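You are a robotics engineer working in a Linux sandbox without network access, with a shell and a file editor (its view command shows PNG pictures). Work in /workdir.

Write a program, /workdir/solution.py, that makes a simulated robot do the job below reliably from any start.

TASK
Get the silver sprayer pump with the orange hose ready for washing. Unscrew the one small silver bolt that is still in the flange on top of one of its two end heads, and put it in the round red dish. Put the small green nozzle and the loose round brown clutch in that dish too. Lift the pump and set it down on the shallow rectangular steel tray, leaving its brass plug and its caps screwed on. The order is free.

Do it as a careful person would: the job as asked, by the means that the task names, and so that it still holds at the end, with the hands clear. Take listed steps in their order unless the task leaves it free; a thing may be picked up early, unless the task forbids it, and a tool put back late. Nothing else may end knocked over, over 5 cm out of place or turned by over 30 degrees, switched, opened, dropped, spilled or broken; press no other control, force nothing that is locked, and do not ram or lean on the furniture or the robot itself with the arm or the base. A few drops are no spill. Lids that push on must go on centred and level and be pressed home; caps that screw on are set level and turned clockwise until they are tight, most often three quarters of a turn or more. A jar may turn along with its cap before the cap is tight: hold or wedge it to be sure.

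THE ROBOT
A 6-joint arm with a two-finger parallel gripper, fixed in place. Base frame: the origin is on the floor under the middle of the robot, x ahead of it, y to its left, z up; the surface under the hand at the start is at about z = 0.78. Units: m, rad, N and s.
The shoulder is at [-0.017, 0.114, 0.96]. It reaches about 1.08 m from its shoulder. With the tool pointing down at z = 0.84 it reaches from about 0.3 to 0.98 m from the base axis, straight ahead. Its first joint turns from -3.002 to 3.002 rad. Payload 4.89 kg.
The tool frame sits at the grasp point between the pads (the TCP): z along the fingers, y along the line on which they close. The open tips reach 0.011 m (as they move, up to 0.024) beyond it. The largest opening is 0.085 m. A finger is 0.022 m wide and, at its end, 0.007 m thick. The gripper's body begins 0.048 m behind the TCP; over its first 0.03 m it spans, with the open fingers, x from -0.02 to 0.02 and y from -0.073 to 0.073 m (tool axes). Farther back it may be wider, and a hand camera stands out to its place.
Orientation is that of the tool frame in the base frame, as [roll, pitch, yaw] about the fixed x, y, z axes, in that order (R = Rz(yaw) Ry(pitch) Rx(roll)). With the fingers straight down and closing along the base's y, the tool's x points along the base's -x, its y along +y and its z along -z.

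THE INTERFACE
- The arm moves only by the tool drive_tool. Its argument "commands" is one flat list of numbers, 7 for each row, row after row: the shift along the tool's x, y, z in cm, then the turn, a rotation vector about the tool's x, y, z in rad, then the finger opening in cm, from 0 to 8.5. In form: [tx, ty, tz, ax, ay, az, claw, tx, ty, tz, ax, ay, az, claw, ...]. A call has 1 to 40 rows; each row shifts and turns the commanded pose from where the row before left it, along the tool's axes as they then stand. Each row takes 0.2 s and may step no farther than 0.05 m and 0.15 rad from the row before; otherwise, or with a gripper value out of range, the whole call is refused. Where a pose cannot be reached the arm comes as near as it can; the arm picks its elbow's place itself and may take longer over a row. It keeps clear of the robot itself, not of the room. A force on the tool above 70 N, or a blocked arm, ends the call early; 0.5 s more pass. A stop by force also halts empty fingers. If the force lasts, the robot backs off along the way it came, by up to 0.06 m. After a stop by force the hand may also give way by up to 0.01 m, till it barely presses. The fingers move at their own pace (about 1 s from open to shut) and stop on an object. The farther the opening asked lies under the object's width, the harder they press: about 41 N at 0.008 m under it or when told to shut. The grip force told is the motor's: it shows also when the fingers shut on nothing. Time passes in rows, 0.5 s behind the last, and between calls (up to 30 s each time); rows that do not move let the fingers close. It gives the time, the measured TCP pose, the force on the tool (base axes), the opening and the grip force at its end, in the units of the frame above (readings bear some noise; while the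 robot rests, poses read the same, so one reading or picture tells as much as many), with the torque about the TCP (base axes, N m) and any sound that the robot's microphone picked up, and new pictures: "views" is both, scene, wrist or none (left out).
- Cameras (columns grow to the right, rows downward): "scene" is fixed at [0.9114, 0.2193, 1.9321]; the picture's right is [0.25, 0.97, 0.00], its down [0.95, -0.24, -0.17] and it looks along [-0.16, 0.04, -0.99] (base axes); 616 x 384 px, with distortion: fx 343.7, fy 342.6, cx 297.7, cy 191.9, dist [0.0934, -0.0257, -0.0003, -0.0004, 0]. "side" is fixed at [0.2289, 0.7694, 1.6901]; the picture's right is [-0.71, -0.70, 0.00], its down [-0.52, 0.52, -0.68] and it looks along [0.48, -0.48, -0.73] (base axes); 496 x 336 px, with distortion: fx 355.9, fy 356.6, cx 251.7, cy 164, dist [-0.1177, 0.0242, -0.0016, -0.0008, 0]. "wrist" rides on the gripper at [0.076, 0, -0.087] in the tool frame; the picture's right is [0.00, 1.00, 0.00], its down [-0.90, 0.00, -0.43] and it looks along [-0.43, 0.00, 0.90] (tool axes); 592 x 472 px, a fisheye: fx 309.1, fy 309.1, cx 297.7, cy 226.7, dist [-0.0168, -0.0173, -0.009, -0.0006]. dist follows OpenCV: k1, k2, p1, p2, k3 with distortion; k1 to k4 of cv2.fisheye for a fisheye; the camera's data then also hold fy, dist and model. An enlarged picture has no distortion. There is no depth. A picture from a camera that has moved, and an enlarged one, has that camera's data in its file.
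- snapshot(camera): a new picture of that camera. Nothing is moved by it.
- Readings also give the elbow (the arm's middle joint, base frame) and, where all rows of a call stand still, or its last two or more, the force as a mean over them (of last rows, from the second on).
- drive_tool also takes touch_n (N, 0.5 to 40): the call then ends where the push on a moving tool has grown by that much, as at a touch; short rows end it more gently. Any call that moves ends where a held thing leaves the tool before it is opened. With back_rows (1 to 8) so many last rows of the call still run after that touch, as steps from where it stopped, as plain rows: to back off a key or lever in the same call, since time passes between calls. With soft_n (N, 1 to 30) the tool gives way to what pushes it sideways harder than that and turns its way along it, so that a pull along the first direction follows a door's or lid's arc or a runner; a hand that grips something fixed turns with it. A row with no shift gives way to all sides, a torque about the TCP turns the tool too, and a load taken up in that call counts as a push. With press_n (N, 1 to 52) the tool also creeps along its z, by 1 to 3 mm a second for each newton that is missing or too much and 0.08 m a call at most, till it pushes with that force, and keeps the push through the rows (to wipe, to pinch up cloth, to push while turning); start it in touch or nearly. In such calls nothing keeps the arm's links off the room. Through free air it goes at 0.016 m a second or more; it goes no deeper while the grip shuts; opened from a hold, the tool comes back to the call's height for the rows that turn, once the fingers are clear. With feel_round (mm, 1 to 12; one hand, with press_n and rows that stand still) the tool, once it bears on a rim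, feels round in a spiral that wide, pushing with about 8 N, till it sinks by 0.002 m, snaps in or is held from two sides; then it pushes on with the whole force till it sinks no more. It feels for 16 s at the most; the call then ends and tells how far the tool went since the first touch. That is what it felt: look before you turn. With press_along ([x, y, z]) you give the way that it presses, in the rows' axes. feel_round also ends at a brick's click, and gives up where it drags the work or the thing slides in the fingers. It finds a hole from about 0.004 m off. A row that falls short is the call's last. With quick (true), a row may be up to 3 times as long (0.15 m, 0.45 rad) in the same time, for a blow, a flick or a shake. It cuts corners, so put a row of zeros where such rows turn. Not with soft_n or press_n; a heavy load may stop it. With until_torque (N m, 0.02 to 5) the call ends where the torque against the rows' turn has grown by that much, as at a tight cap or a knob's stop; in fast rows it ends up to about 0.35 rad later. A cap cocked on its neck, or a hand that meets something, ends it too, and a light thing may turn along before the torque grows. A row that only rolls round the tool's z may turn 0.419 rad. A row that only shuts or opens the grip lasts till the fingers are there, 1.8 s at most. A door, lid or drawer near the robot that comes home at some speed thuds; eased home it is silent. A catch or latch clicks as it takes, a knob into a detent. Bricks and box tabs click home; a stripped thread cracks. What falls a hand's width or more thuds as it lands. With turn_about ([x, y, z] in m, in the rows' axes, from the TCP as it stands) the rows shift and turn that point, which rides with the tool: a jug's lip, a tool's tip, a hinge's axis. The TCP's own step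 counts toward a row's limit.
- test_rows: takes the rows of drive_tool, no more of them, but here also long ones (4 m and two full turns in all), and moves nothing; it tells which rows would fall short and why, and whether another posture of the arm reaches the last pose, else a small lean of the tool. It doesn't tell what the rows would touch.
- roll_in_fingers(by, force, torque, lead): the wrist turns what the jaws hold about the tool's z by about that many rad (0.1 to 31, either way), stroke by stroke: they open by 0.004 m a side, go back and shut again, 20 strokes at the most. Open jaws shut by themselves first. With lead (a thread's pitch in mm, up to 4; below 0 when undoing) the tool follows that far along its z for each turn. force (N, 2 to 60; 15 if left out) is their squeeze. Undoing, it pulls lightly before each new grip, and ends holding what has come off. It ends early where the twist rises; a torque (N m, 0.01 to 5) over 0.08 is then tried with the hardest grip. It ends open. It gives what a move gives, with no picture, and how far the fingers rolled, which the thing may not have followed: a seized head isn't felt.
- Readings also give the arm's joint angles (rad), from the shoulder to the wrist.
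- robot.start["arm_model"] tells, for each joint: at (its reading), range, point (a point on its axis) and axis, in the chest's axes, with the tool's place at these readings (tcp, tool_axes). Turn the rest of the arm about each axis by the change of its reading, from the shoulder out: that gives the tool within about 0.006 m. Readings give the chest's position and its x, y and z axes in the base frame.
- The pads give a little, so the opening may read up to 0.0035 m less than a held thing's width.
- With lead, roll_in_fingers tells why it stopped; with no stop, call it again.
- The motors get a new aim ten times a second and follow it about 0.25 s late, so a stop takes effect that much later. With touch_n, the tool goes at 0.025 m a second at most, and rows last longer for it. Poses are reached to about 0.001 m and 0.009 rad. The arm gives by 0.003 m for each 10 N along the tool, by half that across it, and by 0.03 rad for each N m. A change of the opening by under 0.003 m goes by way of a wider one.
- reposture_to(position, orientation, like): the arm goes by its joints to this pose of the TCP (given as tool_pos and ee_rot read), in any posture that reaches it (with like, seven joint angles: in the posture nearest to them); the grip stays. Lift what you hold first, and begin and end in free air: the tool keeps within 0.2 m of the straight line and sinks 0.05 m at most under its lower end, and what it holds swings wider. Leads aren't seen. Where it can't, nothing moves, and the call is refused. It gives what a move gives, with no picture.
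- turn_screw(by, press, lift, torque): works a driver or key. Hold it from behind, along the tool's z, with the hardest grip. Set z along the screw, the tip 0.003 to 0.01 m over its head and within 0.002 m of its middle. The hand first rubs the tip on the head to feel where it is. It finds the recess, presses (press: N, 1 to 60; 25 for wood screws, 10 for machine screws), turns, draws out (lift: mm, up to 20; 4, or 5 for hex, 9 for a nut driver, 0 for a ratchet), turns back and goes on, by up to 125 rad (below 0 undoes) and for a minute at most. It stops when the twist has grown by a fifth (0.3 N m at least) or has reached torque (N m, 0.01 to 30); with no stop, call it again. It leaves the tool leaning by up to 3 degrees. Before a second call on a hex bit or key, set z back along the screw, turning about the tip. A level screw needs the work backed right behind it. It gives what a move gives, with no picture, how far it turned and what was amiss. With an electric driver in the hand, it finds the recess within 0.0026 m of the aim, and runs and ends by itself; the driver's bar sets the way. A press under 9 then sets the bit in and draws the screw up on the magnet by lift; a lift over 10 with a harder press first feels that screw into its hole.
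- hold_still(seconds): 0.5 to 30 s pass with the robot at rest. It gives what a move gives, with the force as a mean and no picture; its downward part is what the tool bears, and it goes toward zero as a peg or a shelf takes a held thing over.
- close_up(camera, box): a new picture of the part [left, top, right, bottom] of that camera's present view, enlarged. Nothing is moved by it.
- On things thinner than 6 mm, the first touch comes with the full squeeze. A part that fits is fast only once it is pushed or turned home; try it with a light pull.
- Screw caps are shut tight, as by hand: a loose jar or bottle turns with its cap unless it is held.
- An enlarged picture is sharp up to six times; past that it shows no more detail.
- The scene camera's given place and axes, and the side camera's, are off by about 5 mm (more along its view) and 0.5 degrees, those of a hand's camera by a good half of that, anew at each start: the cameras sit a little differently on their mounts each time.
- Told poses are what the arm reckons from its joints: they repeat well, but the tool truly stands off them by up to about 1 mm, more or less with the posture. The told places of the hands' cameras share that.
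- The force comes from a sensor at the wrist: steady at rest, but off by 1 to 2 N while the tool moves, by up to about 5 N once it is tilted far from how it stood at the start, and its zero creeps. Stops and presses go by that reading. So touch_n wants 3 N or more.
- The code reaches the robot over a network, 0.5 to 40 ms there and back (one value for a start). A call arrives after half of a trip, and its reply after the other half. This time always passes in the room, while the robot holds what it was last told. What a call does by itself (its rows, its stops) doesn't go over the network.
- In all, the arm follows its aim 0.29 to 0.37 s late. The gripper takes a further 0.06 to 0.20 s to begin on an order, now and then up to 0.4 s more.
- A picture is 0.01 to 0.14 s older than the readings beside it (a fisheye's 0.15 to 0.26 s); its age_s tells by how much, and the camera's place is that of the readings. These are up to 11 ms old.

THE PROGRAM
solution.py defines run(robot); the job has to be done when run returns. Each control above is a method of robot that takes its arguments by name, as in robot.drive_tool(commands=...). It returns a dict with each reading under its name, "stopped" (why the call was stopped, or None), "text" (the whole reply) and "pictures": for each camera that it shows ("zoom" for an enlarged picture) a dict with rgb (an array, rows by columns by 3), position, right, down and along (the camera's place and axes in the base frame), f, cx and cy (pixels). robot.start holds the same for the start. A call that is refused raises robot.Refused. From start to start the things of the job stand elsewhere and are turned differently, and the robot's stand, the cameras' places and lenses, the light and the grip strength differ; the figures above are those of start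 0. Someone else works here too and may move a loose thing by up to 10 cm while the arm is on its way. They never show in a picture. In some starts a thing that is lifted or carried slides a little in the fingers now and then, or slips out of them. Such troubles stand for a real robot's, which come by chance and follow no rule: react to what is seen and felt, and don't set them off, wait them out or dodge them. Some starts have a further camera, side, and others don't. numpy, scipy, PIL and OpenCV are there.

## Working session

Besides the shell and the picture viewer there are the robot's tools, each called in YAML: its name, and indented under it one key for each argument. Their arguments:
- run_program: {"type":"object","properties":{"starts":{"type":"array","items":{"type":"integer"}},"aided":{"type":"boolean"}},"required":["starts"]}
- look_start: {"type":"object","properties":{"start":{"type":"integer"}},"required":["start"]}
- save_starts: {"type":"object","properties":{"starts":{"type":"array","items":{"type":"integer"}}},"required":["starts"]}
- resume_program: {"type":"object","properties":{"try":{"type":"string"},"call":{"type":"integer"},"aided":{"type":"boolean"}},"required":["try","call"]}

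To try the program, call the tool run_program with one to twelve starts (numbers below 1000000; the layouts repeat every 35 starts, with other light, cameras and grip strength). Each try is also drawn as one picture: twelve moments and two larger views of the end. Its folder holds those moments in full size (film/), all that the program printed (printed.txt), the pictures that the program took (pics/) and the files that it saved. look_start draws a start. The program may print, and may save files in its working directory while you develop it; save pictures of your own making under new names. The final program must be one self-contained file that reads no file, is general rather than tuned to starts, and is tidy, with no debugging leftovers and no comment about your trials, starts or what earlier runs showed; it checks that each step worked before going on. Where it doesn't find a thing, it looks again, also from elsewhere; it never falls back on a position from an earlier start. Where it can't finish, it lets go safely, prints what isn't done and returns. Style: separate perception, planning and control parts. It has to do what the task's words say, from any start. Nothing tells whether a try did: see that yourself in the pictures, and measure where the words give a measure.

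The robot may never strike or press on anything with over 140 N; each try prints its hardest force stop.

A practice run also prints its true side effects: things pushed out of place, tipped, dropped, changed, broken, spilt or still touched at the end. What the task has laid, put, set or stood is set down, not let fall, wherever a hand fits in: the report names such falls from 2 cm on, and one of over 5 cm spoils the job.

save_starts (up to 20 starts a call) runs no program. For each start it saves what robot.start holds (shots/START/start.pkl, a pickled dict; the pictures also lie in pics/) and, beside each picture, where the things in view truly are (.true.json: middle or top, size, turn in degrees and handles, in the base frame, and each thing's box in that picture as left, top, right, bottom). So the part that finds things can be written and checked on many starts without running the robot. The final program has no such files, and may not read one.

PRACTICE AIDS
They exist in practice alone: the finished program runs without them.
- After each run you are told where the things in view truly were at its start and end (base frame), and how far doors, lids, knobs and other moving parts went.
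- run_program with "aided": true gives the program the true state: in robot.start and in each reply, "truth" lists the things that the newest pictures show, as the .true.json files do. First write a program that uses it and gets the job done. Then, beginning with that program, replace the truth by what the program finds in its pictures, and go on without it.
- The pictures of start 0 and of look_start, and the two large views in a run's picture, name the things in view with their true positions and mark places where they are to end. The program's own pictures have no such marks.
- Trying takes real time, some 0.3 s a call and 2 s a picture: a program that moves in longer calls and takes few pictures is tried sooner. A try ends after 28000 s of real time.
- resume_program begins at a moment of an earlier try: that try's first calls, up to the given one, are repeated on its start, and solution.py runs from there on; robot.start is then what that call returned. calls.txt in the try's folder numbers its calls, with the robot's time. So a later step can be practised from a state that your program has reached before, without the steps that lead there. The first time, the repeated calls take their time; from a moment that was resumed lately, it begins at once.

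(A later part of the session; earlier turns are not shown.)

run_program:
  starts: [0,1,2,9,14,17,20,28]
  aided: true

```text
start 0: the program crashed; ended at 2 s after 2 calls; force stops 0; side effects: none; picture: runs/022_start0/film.png
truly, at the start (base frame, m): red tank lid middle [0.989, 0.058, 0.794], turned 54.0 degrees; sprayer pump middle [0.77, 0.525, 0.825], turned -82.0 degrees; steel parts tray middle [0.45, 0.28, 0.791], turned -90.0 degrees; loose clutch middle [0.646, 0.37, 0.785], turned -90.0 degrees; short T-spanner middle [0.544, 0.56, 0.786], turned 18.0 degrees; clutch drum middle [0.693, 0.514, 0.825], turned to 0.0 degrees (shut 0.0, open 360.0); clutch rotor middle [0.425, 0.725, 0.84], turned to -0.0 degrees (shut 0.0, open 360.0); stripped engine middle [0.451, 0.747, 0.844], turned -90.0 degrees
truly, at the end (base frame, m): green nozzle middle [0.644, 0.41, 0.784], turned -158.0 degrees; red tank lid middle [0.989, 0.058, 0.794], turned 54.0 degrees; sprayer pump middle [0.77, 0.525, 0.825], turned -82.0 degrees; steel parts tray middle [0.45, 0.28, 0.791], turned -90.0 degrees; loose clutch middle [0.646, 0.37, 0.785], turned -90.0 degrees; grease cup middle [0.775, 0.431, 0.833], turned 98.0 degrees; 10 mm spanner middle [0.729, 0.382, 0.783], turned -92.0 degrees; clutch drum middle [0.693, 0.514, 0.825], turned to 0.0 degrees (shut 0.0, open 360.0); blue rag middle [0.72, 0.117, 0.793]; small screwdriver middle [0.595, 0.099, 0.786], turned 162.0 degrees; drain plug middle [0.822, 0.532, 0.865], turned -82.0 degrees; 4.5 mm T-handle hex key middle [0.666, 0.018, 0.785], turned -80.0 degrees; short T-spanner middle [0.544, 0.56, 0.786], turned 18.0 degrees; long T-spanner middle [0.702, 0.036, 0.796], turned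 16.0 degrees; 4 mm T-handle hex key middle [0.794, 0.041, 0.785], turned -86.0 degrees; steel pin middle [0.8, 0.084, 0.789], turned -172.0 degrees
truly, parts that move: clutch drum turns from 0 (shut) to 360 (open) degrees: 0 at the start, 0 to 0 on the way, 0 at the end; clutch rotor turns from 0 (shut) to 360 (open) degrees: -0 at the start, -0 to -0 on the way, -0 at the end
Traceback (most recent call last):
  File "solution.py", line 214, in run
    arm.move(Pose(np.array([x,y,1.12]),yaw,lean),settle=2,opening=0.085); shot('survey%d'%i)
                                                                          ~~~~^^^^^^^^^^^^^^
  File "solution.py", line 206, in shot
    r=robot.snapshot(camera='wrist'); note(r); c=r['pictures']['wrist']; D[name]=dict(c,truth=dict(T),tool=(r['tool_pos'],r['ee_rot']))
                                                                                                            ~^^^^^^^^^^^^
KeyError: 'tool_pos'

start 1: the program crashed; ended at 3 s after 2 calls; force stops 0; side effects: none; picture: runs/022_start1/film.png
truly, at the start (base frame, m): red tank lid middle [1.081, 0.044, 0.794], turned 96.0 degrees; sprayer pump middle [0.769, 0.475, 0.825], turned -82.0 degrees; steel parts tray middle [0.45, 0.23, 0.791], turned -90.0 degrees; loose clutch middle [0.646, 0.321, 0.785], turned -90.0 degrees; clutch rotor middle [0.425, 0.675, 0.84], turned to -0.0 degrees (shut 0.0, open 360.0); primer bulb middle [0.395, 0.738, 0.873], slid to -0.0 (shut 0.0, open 0.006); stripped engine middle [0.451, 0.697, 0.844], turned -90.0 degrees; choke lever middle [0.437, 0.771, 0.893], turned to 0.0 degrees (shut 0.0, open 60.0); short T-spanner middle [0.544, 0.51, 0.786], turned 18.0 degrees
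truly, at the end (base frame, m): green nozzle middle [0.644, 0.36, 0.784], turned -158.0 degrees; red tank lid middle [1.081, 0.044, 0.794], turned 96.0 degrees; sprayer pump middle [0.769, 0.475, 0.825], turned -82.0 degrees; steel parts tray middle [0.45, 0.23, 0.791], turned -90.0 degrees; loose clutch middle [0.646, 0.321, 0.785], turned -90.0 degrees; grease cup middle [0.775, 0.381, 0.833], turned 98.0 degrees; clutch drum middle [0.693, 0.464, 0.825], turned to 0.0 degrees (shut 0.0, open 360.0); 10 mm spanner middle [0.729, 0.333, 0.783], turned -92.0 degrees; drain plug middle [0.822, 0.483, 0.865], turned -82.0 degrees; short T-spanner middle [0.544, 0.51, 0.786], turned 18.0 degrees; blue rag middle [0.72, 0.067, 0.793]; grease cup middle [0.749, 0.567, 0.833], turned 98.0 degrees; small screwdriver middle [0.595, 0.049, 0.786], turned 162.0 degrees; oil cap middle [0.856, 0.487, 0.829], turned -82.0 degrees; clutch rotor middle [0.661, 0.635, 0.846], turned to 0.0 degrees (shut 0.0, open 360.0)
truly, parts that move: clutch rotor turns from 0 (shut) to 360 (open) degrees: -0 at the start, -0 to -0 on the way, 0 at the end; primer bulb slides from 0 (shut) to 6 (open) mm: -0 at the start, -0 to -0 on the way, -0 at the end; choke lever turns from 0 (shut) to 60 (open) degrees: 0 at the start, 0 to 0 on the way, 0 at the end; clutch drum turns from 0 (shut) to 360 (open) degrees: 0 at the start, 0 to 0 on the way, 0 at the end
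Traceback (most recent call last):
  File "solution.py", line 214, in run
    arm.move(Pose(np.array([x,y,1.12]),yaw,lean),settle=2,opening=0.085); shot('survey%d'%i)
                                                                          ~~~~^^^^^^^^^^^^^^
  File "solution.py", line 206, in shot
    r=robot.snapshot(camera='wrist'); note(r); c=r['pictures']['wrist']; D[name]=dict(c,truth=dict(T),tool=(r['tool_pos'],r['ee_rot']))
                                                                                                            ~^^^^^^^^^^^^
KeyError: 'tool_pos'

start 2: the program crashed; ended at 2 s after 2 calls; force stops 0; side effects: none; picture: runs/022_start2/film.png
truly, at the start (base frame, m): green nozzle middle [0.644, 0.36, 0.784], turned -158.0 degrees; red tank lid middle [0.89, 0.212, 0.794], turned -177.0 degrees; sprayer pump middle [0.77, 0.475, 0.825], turned -82.0 degrees; steel parts tray middle [0.45, 0.23, 0.791], turned -90.0 degrees; loose clutch middle [0.646, 0.32, 0.785], turned -90.0 degrees; small screwdriver middle [0.595, 0.049, 0.786], turned 162.0 degrees; blue rag middle [0.72, 0.067, 0.793]; 4.5 mm T-handle hex key middle [0.666, -0.032, 0.785], turned -80.0 degrees; long T-spanner middle [0.702, -0.014, 0.796], turned 16.0 degrees; 3 mm T-handle hex key middle [0.714, -0.048, 0.787], turned -117.0 degrees; 10 mm spanner middle [0.729, 0.332, 0.783], turned -92.0 degrees; 4 mm T-handle hex key middle [0.794, -0.009, 0.785], turned -86.0 degrees; steel pin middle [0.8, 0.034, 0.789], turned -172.0 degrees; grease cup middle [0.775, 0.381, 0.833], turned 98.0 degrees; 3 mm T-handle hex key middle [0.822, -0.03, 0.787], turned -98.0 degrees; long socket screw middle [0.859, 0.192, 0.788], turned 105.0 degrees
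truly, at the end (base frame, m): green nozzle middle [0.644, 0.36, 0.784], turned -158.0 degrees; red tank lid middle [0.89, 0.212, 0.794], turned -177.0 degrees; sprayer pump middle [0.77, 0.475, 0.825], turned -82.0 degrees; steel parts tray middle [0.45, 0.23, 0.791], turned -90.0 degrees; loose clutch middle [0.646, 0.32, 0.785], turned -90.0 degrees; grease cup middle [0.775, 0.381, 0.833], turned 98.0 degrees; clutch drum middle [0.693, 0.464, 0.825], turned to 0.0 degrees (shut 0.0, open 360.0); 10 mm spanner middle [0.729, 0.332, 0.783], turned -92.0 degrees; head bolt middle [0.843, 0.363, 0.853], turned -82.0 degrees; drain plug middle [0.822, 0.482, 0.865], turned -82.0 degrees; short T-spanner middle [0.544, 0.51, 0.786], turned 18.0 degrees; blue rag middle [0.72, 0.067, 0.793]; grease cup middle [0.749, 0.567, 0.833], turned 98.0 degrees; long M6 bolt middle [0.849, 0.223, 0.788], turned 171.0 degrees; small screwdriver middle [0.595, 0.049, 0.786], turned 162.0 degrees; head bolt middle [0.861, 0.246, 0.789], turned 139.0 degrees
truly, parts that move: clutch drum turns from 0 (shut) to 360 (open) degrees: 0 at the start, 0 to 0 on the way, 0 at the end
Traceback (most recent call last):
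  File "solution.py", line 214, in run
    arm.move(Pose(np.array([x,y,1.12]),yaw,lean),settle=2,opening=0.085); shot('survey%d'%i)
                                                                          ~~~~^^^^^^^^^^^^^^
  File "solution.py", line 206, in shot
    r=robot.snapshot(camera='wrist'); note(r); c=r['pictures']['wrist']; D[name]=dict(c,truth=dict(T),tool=(r['tool_pos'],r['ee_rot']))
                                                                                                            ~^^^^^^^^^^^^
KeyError: 'tool_pos'

start 9: the program crashed; ended at 2 s after 2 calls; force stops 0; side effects: none; picture: runs/022_start9/film.png
truly, at the start (base frame, m): green nozzle middle [0.644, 0.36, 0.784], turned -158.0 degrees; red tank lid middle [1.044, 0.045, 0.794], turned 83.0 degrees; sprayer pump middle [0.77, 0.475, 0.825], turned -82.0 degrees; steel parts tray middle [0.45, 0.23, 0.791], turned -90.0 degrees; loose clutch middle [0.646, 0.32, 0.785], turned -90.0 degrees; small screwdriver middle [0.595, 0.049, 0.786], turned 162.0 degrees; blue rag middle [0.72, 0.067, 0.793]; 4.5 mm T-handle hex key middle [0.666, -0.032, 0.785], turned -80.0 degrees; long T-spanner middle [0.702, -0.014, 0.796], turned 16.0 degrees; 10 mm spanner middle [0.729, 0.332, 0.783], turned -92.0 degrees; 3 mm T-handle hex key middle [0.714, -0.048, 0.787], turned -117.0 degrees; grease cup middle [0.775, 0.381, 0.833], turned 98.0 degrees; 4 mm T-handle hex key middle [0.794, -0.009, 0.785], turned -86.0 degrees; steel pin middle [0.8, 0.034, 0.789], turned -172.0 degrees; clutch drum middle [0.693, 0.464, 0.825], turned to 0.0 degrees (shut 0.0, open 360.0); 3 mm T-handle hex key middle [0.822, -0.03, 0.787], turned -98.0 degrees
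truly, at the end (base frame, m): green nozzle middle [0.644, 0.36, 0.784], turned -158.0 degrees; red tank lid middle [1.044, 0.045, 0.794], turned 83.0 degrees; sprayer pump middle [0.77, 0.475, 0.825], turned -82.0 degrees; steel parts tray middle [0.45, 0.23, 0.791], turned -90.0 degrees; loose clutch middle [0.646, 0.32, 0.785], turned -90.0 degrees; grease cup middle [0.775, 0.381, 0.833], turned 98.0 degrees; clutch drum middle [0.693, 0.464, 0.825], turned to 0.0 degrees (shut 0.0, open 360.0); 10 mm spanner middle [0.729, 0.332, 0.783], turned -92.0 degrees; drain plug middle [0.822, 0.482, 0.865], turned -82.0 degrees; short T-spanner middle [0.544, 0.51, 0.786], turned 18.0 degrees; blue rag middle [0.72, 0.067, 0.793]; grease cup middle [0.749, 0.567, 0.833], turned 98.0 degrees; small screwdriver middle [0.595, 0.049, 0.786], turned 162.0 degrees; oil cap middle [0.856, 0.487, 0.829], turned -82.0 degrees; clutch rotor middle [0.661, 0.635, 0.846], turned to 0.0 degrees (shut 0.0, open 360.0)
truly, parts that move: clutch drum turns from 0 (shut) to 360 (open) degrees: 0 at the start, 0 to 0 on the way, 0 at the end; clutch rotor turns from 0 (shut) to 360 (open) degrees: 0 at the start, 0 to 0 on the way, 0 at the end
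Traceback (most recent call last):
  File "solution.py", line 214, in run
    arm.move(Pose(np.array([x,y,1.12]),yaw,lean),settle=2,opening=0.085); shot('survey%d'%i)
                                                                          ~~~~^^^^^^^^^^^^^^
  File "solution.py", line 206, in shot
    r=robot.snapshot(camera='wrist'); note(r); c=r['pictures']['wrist']; D[name]=dict(c,truth=dict(T),tool=(r['tool_pos'],r['ee_rot']))
                                                                                                            ~^^^^^^^^^^^^
KeyError: 'tool_pos'

start 14: the program crashed; ended at 3 s after 2 calls; force stops 0; side effects: none; picture: runs/022_start14/film.png
truly, at the start (base frame, m): green nozzle middle [0.644, 0.36, 0.784], turned -158.0 degrees; red tank lid middle [1.032, 0.045, 0.794], turned 102.0 degrees; sprayer pump middle [0.77, 0.475, 0.825], turned -82.0 degrees; steel parts tray middle [0.45, 0.23, 0.791], turned -90.0 degrees; loose clutch middle [0.646, 0.32, 0.785], turned -90.0 degrees; clutch rotor middle [0.425, 0.675, 0.84], turned to -0.0 degrees (shut 0.0, open 360.0); primer bulb middle [0.395, 0.737, 0.873], slid to -0.0 (shut 0.0, open 0.006); stripped engine middle [0.451, 0.697, 0.844], turned -90.0 degrees; choke lever middle [0.437, 0.771, 0.893], turned to 0.0 degrees (shut 0.0, open 60.0); short T-spanner middle [0.544, 0.51, 0.786], turned 18.0 degrees
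truly, at the end (base frame, m): green nozzle middle [0.644, 0.36, 0.784], turned -158.0 degrees; red tank lid middle [1.032, 0.045, 0.794], turned 102.0 degrees; sprayer pump middle [0.77, 0.475, 0.825], turned -82.0 degrees; steel parts tray middle [0.45, 0.23, 0.791], turned -90.0 degrees; loose clutch middle [0.646, 0.32, 0.785], turned -90.0 degrees; grease cup middle [0.775, 0.381, 0.833], turned 98.0 degrees; clutch drum middle [0.693, 0.464, 0.825], turned to 0.0 degrees (shut 0.0, open 360.0); 10 mm spanner middle [0.729, 0.332, 0.783], turned -92.0 degrees; head bolt middle [0.843, 0.363, 0.853], turned -82.0 degrees; drain plug middle [0.822, 0.482, 0.865], turned -82.0 degrees; short T-spanner middle [0.544, 0.51, 0.786], turned 18.0 degrees; blue rag middle [0.72, 0.067, 0.793]; grease cup middle [0.749, 0.567, 0.833], turned 98.0 degrees; small screwdriver middle [0.595, 0.049, 0.786], turned 162.0 degrees; oil cap middle [0.856, 0.487, 0.829], turned -82.0 degrees; clutch rotor middle [0.661, 0.635, 0.846], turned to 0.0 degrees (shut 0.0, open 360.0)
truly, parts that move: clutch rotor turns from 0 (shut) to 360 (open) degrees: -0 at the start, -0 to -0 on the way, 0 at the end; primer bulb slides from 0 (shut) to 6 (open) mm: -0 at the start, -0 to -0 on the way, -0 at the end; choke lever turns from 0 (shut) to 60 (open) degrees: 0 at the start, 0 to 0 on the way, 0 at the end; clutch drum turns from 0 (shut) to 360 (open) degrees: 0 at the start, 0 to 0 on the way, 0 at the end
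Traceback (most recent call last):
  File "solution.py", line 214, in run
    arm.move(Pose(np.array([x,y,1.12]),yaw,lean),settle=2,opening=0.085); shot('survey%d'%i)
                                                                          ~~~~^^^^^^^^^^^^^^
  File "solution.py", line 206, in shot
    r=robot.snapshot(camera='wrist'); note(r); c=r['pictures']['wrist']; D[name]=dict(c,truth=dict(T),tool=(r['tool_pos'],r['ee_rot']))
                                                                                                            ~^^^^^^^^^^^^
KeyError: 'tool_pos'

start 17: the program crashed; ended at 2 s after 2 calls; force stops 0; side effects: none; picture: runs/022_start17/film.png
truly, at the start (base frame, m): green nozzle middle [0.644, 0.36, 0.784], turned -158.0 degrees; red tank lid middle [1.062, 0.002, 0.794], turned 117.0 degrees; sprayer pump middle [0.77, 0.475, 0.825], turned -82.0 degrees; steel parts tray middle [0.45, 0.23, 0.791], turned -90.0 degrees; loose clutch middle [0.646, 0.32, 0.785], turned -90.0 degrees; clutch drum middle [0.693, 0.464, 0.825], turned to 0.0 degrees (shut 0.0, open 360.0); short T-spanner middle [0.544, 0.51, 0.786], turned 18.0 degrees; grease cup middle [0.775, 0.381, 0.833], turned 98.0 degrees; 10 mm spanner middle [0.729, 0.332, 0.783], turned -92.0 degrees; clutch rotor middle [0.661, 0.635, 0.846], turned to 0.0 degrees (shut 0.0, open 360.0); drain plug middle [0.822, 0.482, 0.865], turned -82.0 degrees; grease cup middle [0.749, 0.567, 0.833], turned 98.0 degrees; head bolt middle [0.843, 0.363, 0.853], turned -82.0 degrees; stripped engine middle [0.451, 0.697, 0.844], turned -90.0 degrees; clutch rotor middle [0.425, 0.675, 0.84], turned to -0.0 degrees (shut 0.0, open 360.0); valve cover middle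 [0.693, 0.593, 0.787], turned -70.0 degrees
truly, at the end (base frame, m): green nozzle middle [0.644, 0.36, 0.784], turned -158.0 degrees; red tank lid middle [1.062, 0.002, 0.794], turned 117.0 degrees; sprayer pump middle [0.77, 0.475, 0.825], turned -82.0 degrees; steel parts tray middle [0.45, 0.23, 0.791], turned -90.0 degrees; loose clutch middle [0.646, 0.32, 0.785], turned -90.0 degrees; grease cup middle [0.775, 0.381, 0.833], turned 98.0 degrees; clutch drum middle [0.693, 0.464, 0.825], turned to 0.0 degrees (shut 0.0, open 360.0); 10 mm spanner middle [0.729, 0.332, 0.783], turned -92.0 degrees; head bolt middle [0.843, 0.363, 0.853], turned -82.0 degrees; drain plug middle [0.822, 0.482, 0.865], turned -82.0 degrees; short T-spanner middle [0.544, 0.51, 0.786], turned 18.0 degrees; blue rag middle [0.72, 0.067, 0.793]; grease cup middle [0.749, 0.567, 0.833], turned 98.0 degrees; small screwdriver middle [0.595, 0.049, 0.786], turned 162.0 degrees; oil cap middle [0.856, 0.487, 0.829], turned -82.0 degrees; clutch rotor middle [0.661, 0.635, 0.846], turned to 0.0 degrees (shut 0.0, open 360.0)
truly, parts that move: clutch drum turns from 0 (shut) to 360 (open) degrees: 0 at the start, 0 to 0 on the way, 0 at the end; clutch rotor turns from 0 (shut) to 360 (open) degrees: 0 at the start, 0 to 0 on the way, 0 at the end; clutch rotor turns from 0 (shut) to 360 (open) degrees: -0 at the start, -0 to -0 on the way, -0 at the end; clutch rotor turns from 0 (shut) to 360 (open) degrees: 0 at the start, 0 to 0 on the way, 0 at the end
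Traceback (most recent call last):
  File "solution.py", line 214, in run
    arm.move(Pose(np.array([x,y,1.12]),yaw,lean),settle=2,opening=0.085); shot('survey%d'%i)
                                                                          ~~~~^^^^^^^^^^^^^^
  File "solution.py", line 206, in shot
    r=robot.snapshot(camera='wrist'); note(r); c=r['pictures']['wrist']; D[name]=dict(c,truth=dict(T),tool=(r['tool_pos'],r['ee_rot']))
                                                                                                            ~^^^^^^^^^^^^
KeyError: 'tool_pos'

start 20: the program crashed; ended at 4 s after 2 calls; force stops 0; side effects: none; picture: runs/022_start20/film.png
truly, at the start (base frame, m): green nozzle middle [0.644, 0.36, 0.784], turned -158.0 degrees; red tank lid middle [1.049, -0.021, 0.794], turned 0.0 degrees; sprayer pump middle [0.769, 0.475, 0.825], turned -82.0 degrees; steel parts tray middle [0.45, 0.23, 0.791], turned -90.0 degrees; loose clutch middle [0.646, 0.321, 0.785], turned -90.0 degrees; green screwdriver middle [0.755, -0.314, 0.941], turned -58.0 degrees; cleaning brush middle [0.806, -0.294, 0.94], turned 122.0 degrees; 19 mm plug spanner middle [0.834, -0.258, 0.945], turned -59.0 degrees; tool tray middle [0.831, -0.285, 0.942], turned -58.0 degrees; yellow screwdriver middle [0.888, -0.24, 0.943], turned -59.0 degrees; long T-spanner middle [0.702, -0.014, 0.796], turned 16.0 degrees; 24 mm spanner middle [0.48, -0.372, 0.787], turned -88.0 degrees; 12 mm spanner middle [0.868, -0.252, 0.938], turned -58.0 degrees; teal screwdriver middle [0.906, -0.227, 0.943], turned -57.0 degrees; 4.5 mm T-handle hex key middle [0.666, -0.032, 0.785], turned -80.0 degrees; small screwdriver middle [0.595, 0.049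, 0.786], turned 162.0 degrees
truly, at the end (base frame, m): green nozzle middle [0.644, 0.36, 0.784], turned -158.0 degrees; red tank lid middle [1.049, -0.021, 0.794], turned 0.0 degrees; sprayer pump middle [0.769, 0.475, 0.825], turned -82.0 degrees; steel parts tray middle [0.45, 0.23, 0.791], turned -90.0 degrees; loose clutch middle [0.646, 0.321, 0.785], turned -90.0 degrees; grease cup middle [0.775, 0.381, 0.833], turned 98.0 degrees; clutch drum middle [0.693, 0.464, 0.825], turned to 0.0 degrees (shut 0.0, open 360.0); 10 mm spanner middle [0.729, 0.333, 0.783], turned -92.0 degrees; drain plug middle [0.822, 0.483, 0.865], turned -82.0 degrees; short T-spanner middle [0.544, 0.51, 0.786], turned 18.0 degrees; blue rag middle [0.72, 0.067, 0.793]; grease cup middle [0.749, 0.567, 0.833], turned 98.0 degrees; small screwdriver middle [0.595, 0.049, 0.786], turned 162.0 degrees; oil cap middle [0.856, 0.487, 0.829], turned -82.0 degrees; clutch rotor middle [0.661, 0.635, 0.846], turned to 0.0 degrees (shut 0.0, open 360.0)
truly, parts that move: clutch drum turns from 0 (shut) to 360 (open) degrees: 0 at the start, 0 to 0 on the way, 0 at the end; clutch rotor turns from 0 (shut) to 360 (open) degrees: 0 at the start, 0 to 0 on the way, 0 at the end
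Traceback (most recent call last):
  File "solution.py", line 214, in run
    arm.move(Pose(np.array([x,y,1.12]),yaw,lean),settle=2,opening=0.085); shot('survey%d'%i)
                                                                          ~~~~^^^^^^^^^^^^^^
  File "solution.py", line 206, in shot
    r=robot.snapshot(camera='wrist'); note(r); c=r['pictures']['wrist']; D[name]=dict(c,truth=dict(T),tool=(r['tool_pos'],r['ee_rot']))
                                                                                                            ~^^^^^^^^^^^^
KeyError: 'tool_pos'

start 28: the program crashed; ended at 2 s after 2 calls; force stops 0; side effects: none; picture: runs/022_start28/film.png
truly, at the start (base frame, m): green nozzle middle [0.644, 0.31, 0.784], turned -158.0 degrees; red tank lid middle [0.856, 0.164, 0.794], turned 1.0 degrees; sprayer pump middle [0.77, 0.425, 0.825], turned -82.0 degrees; steel parts tray middle [0.45, 0.18, 0.791], turned -90.0 degrees; loose clutch middle [0.646, 0.27, 0.785], turned -90.0 degrees; small screwdriver middle [0.595, -0.001, 0.786], turned 162.0 degrees; blue rag middle [0.72, 0.017, 0.793]; 4.5 mm T-handle hex key middle [0.666, -0.082, 0.785], turned -80.0 degrees; long T-spanner middle [0.702, -0.064, 0.796], turned 16.0 degrees; 3 mm T-handle hex key middle [0.714, -0.098, 0.787], turned -117.0 degrees; 10 mm spanner middle [0.729, 0.282, 0.783], turned -92.0 degrees; stubby screw middle [0.808, 0.167, 0.789], turned -149.0 degrees; head bolt middle [0.817, 0.146, 0.789], turned -16.0 degrees; 4 mm T-handle hex key middle [0.794, -0.059, 0.785], turned -86.0 degrees; grease cup middle [0.775, 0.331, 0.833], turned 98.0 degrees; steel pin middle [0.8, -0.016, 0.789], turned -172.0 degrees
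truly, at the end (base frame, m): green nozzle middle [0.644, 0.31, 0.784], turned -158.0 degrees; red tank lid middle [0.856, 0.164, 0.794], turned 1.0 degrees; sprayer pump middle [0.77, 0.425, 0.825], turned -82.0 degrees; steel parts tray middle [0.45, 0.18, 0.791], turned -90.0 degrees; loose clutch middle [0.646, 0.27, 0.785], turned -90.0 degrees; clutch drum middle [0.693, 0.414, 0.825], turned to 0.0 degrees (shut 0.0, open 360.0); grease cup middle [0.775, 0.331, 0.833], turned 98.0 degrees; head bolt middle [0.843, 0.313, 0.853], turned -82.0 degrees; 10 mm spanner middle [0.729, 0.282, 0.783], turned -92.0 degrees; drain plug middle [0.822, 0.432, 0.865], turned -82.0 degrees; short T-spanner middle [0.544, 0.46, 0.786], turned 18.0 degrees; grease cup middle [0.749, 0.517, 0.833], turned 98.0 degrees; clutch rotor middle [0.661, 0.585, 0.846], turned to 0.0 degrees (shut 0.0, open 360.0); oil cap middle [0.856, 0.437, 0.829], turned -82.0 degrees; stubby screw middle [0.808, 0.167, 0.789], turned -149.0 degrees; 14 mm hexagon screw middle [0.83, 0.193, 0.788], turned 44.0 degrees
truly, parts that move: clutch drum turns from 0 (shut) to 360 (open) degrees: 0 at the start, 0 to 0 on the way, 0 at the end; clutch rotor turns from 0 (shut) to 360 (open) degrees: 0 at the start, 0 to 0 on the way, 0 at the end
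Traceback (most recent call last):
  File "solution.py", line 214, in run
    arm.move(Pose(np.array([x,y,1.12]),yaw,lean),settle=2,opening=0.085); shot('survey%d'%i)
                                                                          ~~~~^^^^^^^^^^^^^^
  File "solution.py", line 206, in shot
    r=robot.snapshot(camera='wrist'); note(r); c=r['pictures']['wrist']; D[name]=dict(c,truth=dict(T),tool=(r['tool_pos'],r['ee_rot']))
                                                                                                            ~^^^^^^^^^^^^
KeyError: 'tool_pos'
```

```bash
cd /workdir && ls && cat src/p1_geometry.py && cat src/p4_control.py && cat dev/collect.py
```

```text
dev
pics
runs
shots
solution.py
src
start0
v
"""Get the sprayer pump ready for washing.

The loose clutch, the green nozzle and the bolt from the pump's flange go into the red dish,
then the pump is set down in the steel tray. Units are m, rad, N and s, in the base frame.
"""
from dataclasses import dataclass, field, replace

import cv2
import numpy as np
from scipy.optimize import least_squares
from scipy.spatial.transform import Rotation

MM = 0.001
BENCH = 0.78
UP = np.array([0.0, 0.0, 1.0])


class Trouble(Exception):
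    """A step did not go as planned."""


class Slipped(Trouble):
    """What the fingers held has left them."""


# ======================================================================================
# Geometry
# ======================================================================================

def heading(angle):
    """The level unit vector at this angle from the base's x axis."""
    return np.array([np.cos(angle), np.sin(angle), 0.0])


def bearing(vector):
    return float(np.arctan2(vector[1], vector[0]))


def wrap(angle, period=2 * np.pi):
    return (angle + period / 2) % period - period / 2


def apart(a, b):
    """The level distance between points."""
    return np.linalg.norm(np.asarray(a)[..., :2] - np.asarray(b)[..., :2], axis=-1)


def at_height(point, z):
    return np.array([point[0], point[1], z])


def turned(points, angle):
    return np.asarray(points, float) @ Rotation.from_euler("z", angle).as_matrix().T


@dataclass(frozen=True)
class Pose:
    """A pose of the tool. At yaw 0 the camera is on the robot's side and the fingers close
    along y; a positive lean tips the fingers away from the camera's side."""
    pos: np.ndarray
    yaw: float = 0.0
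    lean: float = 0.0

    @property
    def rotation(self):
        return Rotation.from_euler("ZY", [self.yaw, np.pi - self.lean]).as_matrix()

    def point(self, in_tool):
        return self.pos + np.asarray(in_tool, float) @ self.rotation.T

    def moved(self, shift):
        return replace(self, pos=self.pos + shift)

    def at(self, z):
        return replace(self, pos=at_height(self.pos, z))

    def toward(self, other, part):
        return Pose(self.pos + part * (other.pos - self.pos),
                    self.yaw + part * (other.yaw - self.yaw),
                    self.lean + part * (other.lean - self.lean))

    @staticmethod
    def placing(in_tool, point, yaw, lean=0.0):
        """The pose that brings a point riding with the tool to a point in the room."""
        return Pose(point - Pose(np.zeros(3), yaw, lean).point(in_tool), yaw, lean)


@dataclass(frozen=True)
class Place:
    """Where a thing is: its origin, its turn about the vertical, and how well it matched."""
    pos: np.ndarray
    angle: float = 0.0
    score: float = 0.0

    def point(self, own):
        return self.pos + turned(own, self.angle)

    def own(self, point):
        return turned(np.asarray(point) - self.pos, -self.angle)


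# ======================================================================================
# Control
# ======================================================================================

ROW_TIME = 0.2
FAST, STEADY, SLOW, CREEP = 0.2, 0.07, 0.025, 0.006


class Arm:
    """Drives the tool along straight lines and keeps track of the commanded pose."""

    def __init__(self, robot):
        self.robot = robot
        self.reading = robot.start
        self.opening = min(self.width, WIDEST)
        self.aim = self.pose

    @property
    def pose(self):
        """The measured pose. The last joint tells which way round the yaw has been reached."""
        axes = Rotation.from_euler("xyz", self.reading["ee_rot"]).as_matrix()
        joints = self.reading["joint angles"]
        rough = joints[0] - joints[-1]
        yaw = rough + wrap(bearing(axes[:, 1]) - np.pi / 2 - rough)
        return Pose(np.array(self.reading["tool_pos"]), yaw, float(np.arctan2(axes[2, 0], axes[2, 2]) % (2 * np.pi) - np.pi))

    @property
    def width(self):
        return self.reading["grip_width"]

    @property
    def force(self):
        return np.array(self.reading["wrist_force"])

    def drive(self, path, **options):
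        """Runs through (pose, opening) pairs, one a row. Returns whether the asked-for stop came."""
        for first in range(0, len(path), 40):
            commands = []
            for pose, self.opening in path[first:first + 40]:
                back = self.aim.rotation.T
                commands += [*(100 * back @ (pose.pos - self.aim.pos)),
                             *Rotation.from_matrix(back @ pose.rotation).as_rotvec(),
                             100 * self.opening]
                self.aim = pose
            self.reading = self.robot.drive_tool(commands=[float(c) for c in commands], **options)
            stopped = self.reading["stopped"]
            if stopped or "press_n" in options:
                self.aim = self.pose
            if stopped and "left the tool" in stopped:
                raise Slipped("the part slipped out of the fingers")
            if stopped and "touch_n" in options:
                return True
            if stopped or np.linalg.norm(self.pose.pos - self.aim.pos) > 15 * MM:
                self.aim = self.pose
                raise Trouble(f"the arm was held up ({stopped or 'out of reach'})")
        return False

    def line(self, start, end, speed, opening, spin=0.65):
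        turn = np.hypot(end.yaw - start.yaw, end.lean - start.lean)
        rows = int(np.ceil(max(np.linalg.norm(end.pos - start.pos) / speed, turn / spin) / ROW_TIME))
        return [(start.toward(end, (row + 1) / rows), opening) for row in range(rows)]

    def move(self, *poses, speed=FAST, opening=None, spin=0.65, settle=0, **options):
        opening = self.opening if opening is None else opening
        path, start = [], self.aim
        for pose in poses:
            path += self.line(start, pose, speed, opening, spin)
            start = pose
        return self.drive(path + [(start, opening)] * settle, **options)

    def grip(self, opening):
        self.drive([(self.aim, opening)] * 2)

    def picture(self, camera="wrist"):
        return self.robot.snapshot(camera=camera)["pictures"][camera]


import pickle
WIDEST=0.085
CAMERA_AT=np.array([0.076,0,-0.087])
def stretch(pose):
    z=pose.rotation[:,2]; W=pose.pos-0.242*z; d=W[:2]-[0.06,0]; q=np.arctan2(d[1],d[0])-np.arcsin(0.134/np.hypot(*d))
    n=heading(q+np.pi/2); k=np.cross(n,z);k/=np.linalg.norm(k)
    return np.linalg.norm(W+0.1*k-0.134*n-[0.06,0,0.96])
def viewpoint(P,z=1.0):
    yaw=bearing(P-[0.06,0,0])
    for lean in np.arange(0,0.6,0.05):
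        cam=Pose(np.zeros(3),yaw,lean).point(CAMERA_AT)
        p=Pose(at_height(P-cam-heading(yaw)*np.tan(lean+0.2)*(z+cam[2]-P[2]),z),yaw,lean)
        if stretch(p)<0.81: break
    return p
def project(cam,P):
    P=np.atleast_2d(P)-cam['position']
    x=P@cam['right'];y=P@cam['down'];z=P@cam['along'];d=cam['dist']
    r=np.hypot(x,y);th=np.arctan2(r,z);t2=th*th
    td=th*(1+d[0]*t2+d[1]*t2**2+d[2]*t2**3+d[3]*t2**4)
    return np.stack([cam['f']*x/r*td+cam['cx'],cam['fy']*y/r*td+cam['cy']],-1)
def run(robot):
    arm=Arm(robot); D={}; T={}
    def note(r):
        for t in r['truth']:
            if t['name'] in('sprayer pump','red tank lid','loose clutch','green nozzle','steel parts tray','10 mm spanner','head bolt'): T[t['name']]=t
    note(robot.start)
    def shot(name,P=None,rad=0):
        r=robot.snapshot(camera='wrist'); note(r); c=r['pictures']['wrist']; D[name]=dict(c,truth=dict(T),tool=(r['tool_pos'],r['ee_rot']))
        if P is not None:
            for i,Q in enumerate(np.atleast_2d(P)):
                u=project(c,Q)[0]; h=max(49,rad/np.linalg.norm(Q-c['position'])*309)
                box=[int(max(0,u[0]-h)),int(max(0,u[1]-h)),int(min(592,u[0]+h)),int(min(472,u[1]+h))]
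                D[name+'_z%d'%i]=dict(robot.close_up(camera='wrist',box=box)['pictures']['zoom'],truth=dict(T))
    C=lambda n:np.array(T[n]['centre'])
    for i,(x,y,yaw,lean) in enumerate([(0.6,0.3,0.0,0.1),(0.85,0.1,0.0,0.25)]):
        arm.move(Pose(np.array([x,y,1.12]),yaw,lean),settle=2,opening=0.085); shot('survey%d'%i)
    arm.move(viewpoint(C('red tank lid')),settle=2); shot('dish',C('red tank lid'),0.1)
    arm.move(viewpoint(C('loose clutch')),settle=2); shot('clutch',[C('loose clutch')+[0,0.015,0]],0.05)
    arm.move(viewpoint(C('steel parts tray')),settle=2); shot('tray')
    dy=round((C('sprayer pump')[1]-0.525)/0.05)*0.05
    S=np.array([0.729,0.382+dy,0.783])
    arm.move(viewpoint(S),settle=2); shot('spanner',S,0.09)
    pump=Place(np.array([0.805,0.5305+dy,0.86]),0.14)
    arm.move(viewpoint(pump.point([-0.03,0,0])),settle=2); shot('pump',pump.point([[0,-0.1216,0],[0,0.1216,0],[-0.03,0,0]]),0.04)
    B=pump.point([0.0215,-0.1216,0]); port=pump.point([0.01,-0.1216,0])
    for i,(z,yaw) in enumerate([(0.94,0.14),(0.94,-1.43),(0.94,1.7),(0.91,1.7),(0.91,0.14),(0.91,-1.43)]):
        arm.move(Pose(at_height(port,z),yaw),settle=2); shot('bolt%d'%i,port,0.035)
    arm.move(Pose(at_height(port,0.92),0.14),Pose(at_height(pump.point([-0.023,0,0]),0.91),0.14),settle=2); shot('hover')
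    pickle.dump(D,open('data.pkl','wb'))
```

```bash
cd /workdir && cat dev/base.py dev/ortho.py dev/m.py dev/list.py; ls shots/0 shots/0/pics; ls runs 2>/dev/null | tail -30
```

```text
import numpy as np, cv2, pickle, os, sys, time
from scipy.spatial.transform import Rotation as Rot

def Rof(r): return Rot.from_euler('xyz', r['ee_rot']).as_matrix()
def down(yaw=0.0, lean=0.0):
    """tool down; yaw about base z; lean>0 tips the fingers outward (+x at yaw 0)"""
    R0=np.array([[-1,0,0],[0,1,0],[0,0,-1.]])
    return Rot.from_euler('z',yaw).as_matrix()@Rot.from_euler('y',-lean).as_matrix()@R0
class A:
    def __init__(s,robot):
        s.r=robot; s.last=robot.start; s.claw=min(8.5,max(0,robot.start['grip_width']*100)); s.sync()
    def sync(s): s.cp=s.p; s.cR=s.R
    @property
    def p(s): return np.array(s.last['tool_pos'])
    @property
    def R(s): return Rof(s.last)
    def rows(s,p,R,step=0.04,turn=0.12,claw=None,p0=None,R0=None):
        p0=s.cp if p0 is None else p0; R0=s.cR if R0 is None else R0
        if claw is not None: s.claw=claw
        rv=Rot.from_matrix(R0.T@R).as_rotvec(); d=np.array(p)-p0
        n=int(max(1,np.ceil(np.linalg.norm(d)/step),np.ceil(np.linalg.norm(rv)/turn)))
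        out=[];Rc=R0
        for i in range(n):
            out.append([*(Rc.T@d/n*100),*(rv/n),s.claw]); Rc=Rc@Rot.from_rotvec(rv/n).as_matrix()
        return out
    def drive(s,rows,**k):
        for i in range(0,len(rows),40):
            s.last=s.r.drive_tool(commands=[float(x) for r in rows[i:i+40] for x in r],**k)
            for r in rows[i:i+40]:
                s.cp=s.cp+s.cR@np.array(r[:3])/100; s.cR=s.cR@Rot.from_rotvec(r[3:6]).as_matrix()
            if s.last['stopped'] or 'short' in s.last['text']:
                print('STOP',s.last['text'].split('chest axes')[1].split('\n',1)[-1][:300]); s.sync(); break
        return s.last
    def st(s):
        l=s.last
        return 'p %s yaw %.3f F %s M %s w %s g %s t %s'%(l['tool_pos'],l['ee_rot'][2],l['wrist_force'],l['moment'],l['grip_width'],l['finger_force'],l['t'])+(' '+s.extra() if s.extra() else '')
    def extra(s):
        return ' | '.join(x for x in s.last['text'].split('chest axes')[-1].split('\n')[1:])
    def go(s,p,R=None,step=0.04,turn=0.12,claw=None,quiet=False,**k):
        R=s.cR if R is None else R
        s.drive(s.rows(p,R,step,turn,claw),**k)
        if not quiet: print('go err',np.round((s.p-p)*1000,1),np.round(Rot.from_matrix(s.R.T@R).magnitude(),4),s.st())
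        return s.last
    def grip(s,claw):
        s.claw=claw
        s.drive([[0,0,0,0,0,0,claw]]); print('grip',claw,s.st())
    def truth(s,name,near=None):
        T=[t for t in s.last['truth'] if t['name']==name]
        if near is not None: T.sort(key=lambda t:np.linalg.norm(np.array(t['centre'])-near))
        return T[0] if T else None
    def save(s,name,r):
        pickle.dump({k:v for k,v in r.items()},open(name+'.pkl','wb'))
    def snap(s,cam,name):
        r=s.r.snapshot(camera=cam); s.save(name,r); return r
    def zoom(s,cam,box,name):
        r=s.r.close_up(camera=cam,box=[int(b) for b in box]); s.save(name,r); return r
def project(cam,P):
    P=np.atleast_2d(P)-cam['position']
    x=P@cam['right'];y=P@cam['down'];z=P@cam['along']
    a=x/z;b=y/z; m=cam.get('model'); d=cam.get('dist')
    if m=='fisheye':
        r=np.hypot(x,y);th=np.arctan2(r,z);t2=th*th
        td=th*(1+d[0]*t2+d[1]*t2**2+d[2]*t2**3+d[3]*t2**4)
        a=x/np.maximum(r,1e-9)*td;b=y/np.maximum(r,1e-9)*td
    elif m=='radial':
        r2=a*a+b*b;k=1+d[0]*r2+d[1]*r2*r2+d[4]*r2**3
        a,b=a*k+2*d[2]*a*b+d[3]*(r2+2*a*a),b*k+d[2]*(r2+2*b*b)+2*d[3]*a*b
    return np.stack([cam['f']*a+cam['cx'],cam.get('fy',cam['f'])*b+cam['cy']],-1)
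CAMP=np.array([0.076,0,-0.087]); CAMA=np.array([-0.43,0,0.903])
def lookpose(T,yaw,lean,dist,up=0.0):
    R=down(yaw,lean)
    ax=Rot.from_rotvec([0,up,0]).apply(CAMA)
    return np.array(T)-R@(ax*dist+CAMP),R
def zz(a,cam,c,P,half,name,asp=1.0):
    u=project(c,P)[0]; H,W=c['rgb'].shape[:2]
    return a.zoom(cam,[max(0,u[0]-half*asp),max(0,u[1]-half),min(W,u[0]+half*asp),min(H,u[1]+half)],name)
exec(open('dev/base.py').read())
def load(f,k='zoom'): return pickle.load(open(f,'rb'))['pictures'][k]
def ortho(c,O,ex,ey,rx,ry,res=0.0003,grid=0.01):
    xs=np.arange(rx[0],rx[1],res);ys=np.arange(ry[0],ry[1],res)
    X,Y=np.meshgrid(xs,ys); P=O+X[...,None]*ex+Y[...,None]*ey
    uv=project(c,P.reshape(-1,3)).reshape(*X.shape,2).astype(np.float32)
    im=cv2.remap(c['rgb'][...,::-1].copy(),uv[...,0],uv[...,1],cv2.INTER_CUBIC)
    if grid:
        o=im.copy()
        for g in np.arange(np.ceil(rx[0]/grid),rx[1]/grid):
            x=int((g*grid-rx[0])/res); cv2.line(o,(x,0),(x,len(ys)),(0,255,255) if g%5==0 else (255,200,0),1); cv2.putText(im,'%d'%round(g*grid*1000),(x-10,12),0,0.35,(0,255,255),1)
        for g in np.arange(np.ceil(ry[0]/grid),ry[1]/grid):
            y=int((g*grid-ry[0])/res); cv2.line(o,(0,y),(len(xs),y),(0,255,255) if g%5==0 else (255,200,0),1); cv2.putText(im,'%d'%round(g*grid*1000),(0,y+4),0,0.35,(0,255,255),1)
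        im=cv2.addWeighted(im,0.75,o,0.25,0)
    return im
O=np.array([0.805,0.5305,0]);u=np.array([0.990,0.139,0]);v=np.array([-0.139,0.990,0]);Z=np.array([0,0,1.])
import sys,cv2,numpy as np
# usage: m.py out cols size files...
out,cols,size=sys.argv[1],int(sys.argv[2]),int(sys.argv[3])
ims=[]
for f in sys.argv[4:]:
    im=cv2.imread(f); s=size/im.shape[1]
    im=cv2.resize(im,None,fx=s,fy=s,interpolation=cv2.INTER_CUBIC if s>1 else cv2.INTER_AREA)
    cv2.putText(im,'/'.join(f.split('/')[-3:]).replace('pics/','').replace('.png',''),(3,14),0,0.45,(0,255,255),1)
    ims.append(im)
H=max(i.shape[0] for i in ims)
ims=[cv2.copyMakeBorder(i,0,H-i.shape[0],0,size-i.shape[1],0) for i in ims]
while len(ims)%cols: ims.append(np.zeros_like(ims[0]))
cv2.imwrite(out,np.vstack([np.hstack(ims[i:i+cols]) for i in range(0,len(ims),cols)]))
import json,pickle,glob
import numpy as np
for s in range(35):
    d=pickle.load(open(f'shots/{s}/start.pkl','rb'))
    T={}
    for f in glob.glob(f'shots/{s}/pics/*.true.json'):
        for t in json.load(open(f))['things']: T[t['name']]=t
    o=[]
    for n in ['red tank lid','sprayer pump','steel parts tray','loose clutch','green nozzle']:
        t=T.get(n)
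        o.append('-' if t is None else '%.3f,%.3f,%d'%(*t['centre'][:2],t['yaw']))
    print(s,' | '.join(o), '| r=%.2f'%np.hypot(*T['red tank lid']['centre'][:2]), len(d['pictures']))
shots/0:
pics
start.pkl

shots/0/pics:
000_scene.json
000_scene.png
000_scene.true.json
000_side.json
000_side.png
000_side.true.json
000_wrist.json
000_wrist.png
000_wrist.true.json
011_start0
012_start0
013_start2
014_start1
014_start10
014_start11
014_start12
014_start13
014_start3
014_start4
014_start5
014_start6
014_start7
014_start8
014_start9
015_start9
016_start9
017_start9
018_start9
019_start9
020_start9
021_start9
022_start0
022_start1
022_start14
022_start17
022_start2
022_start20
022_start28
022_start9
```

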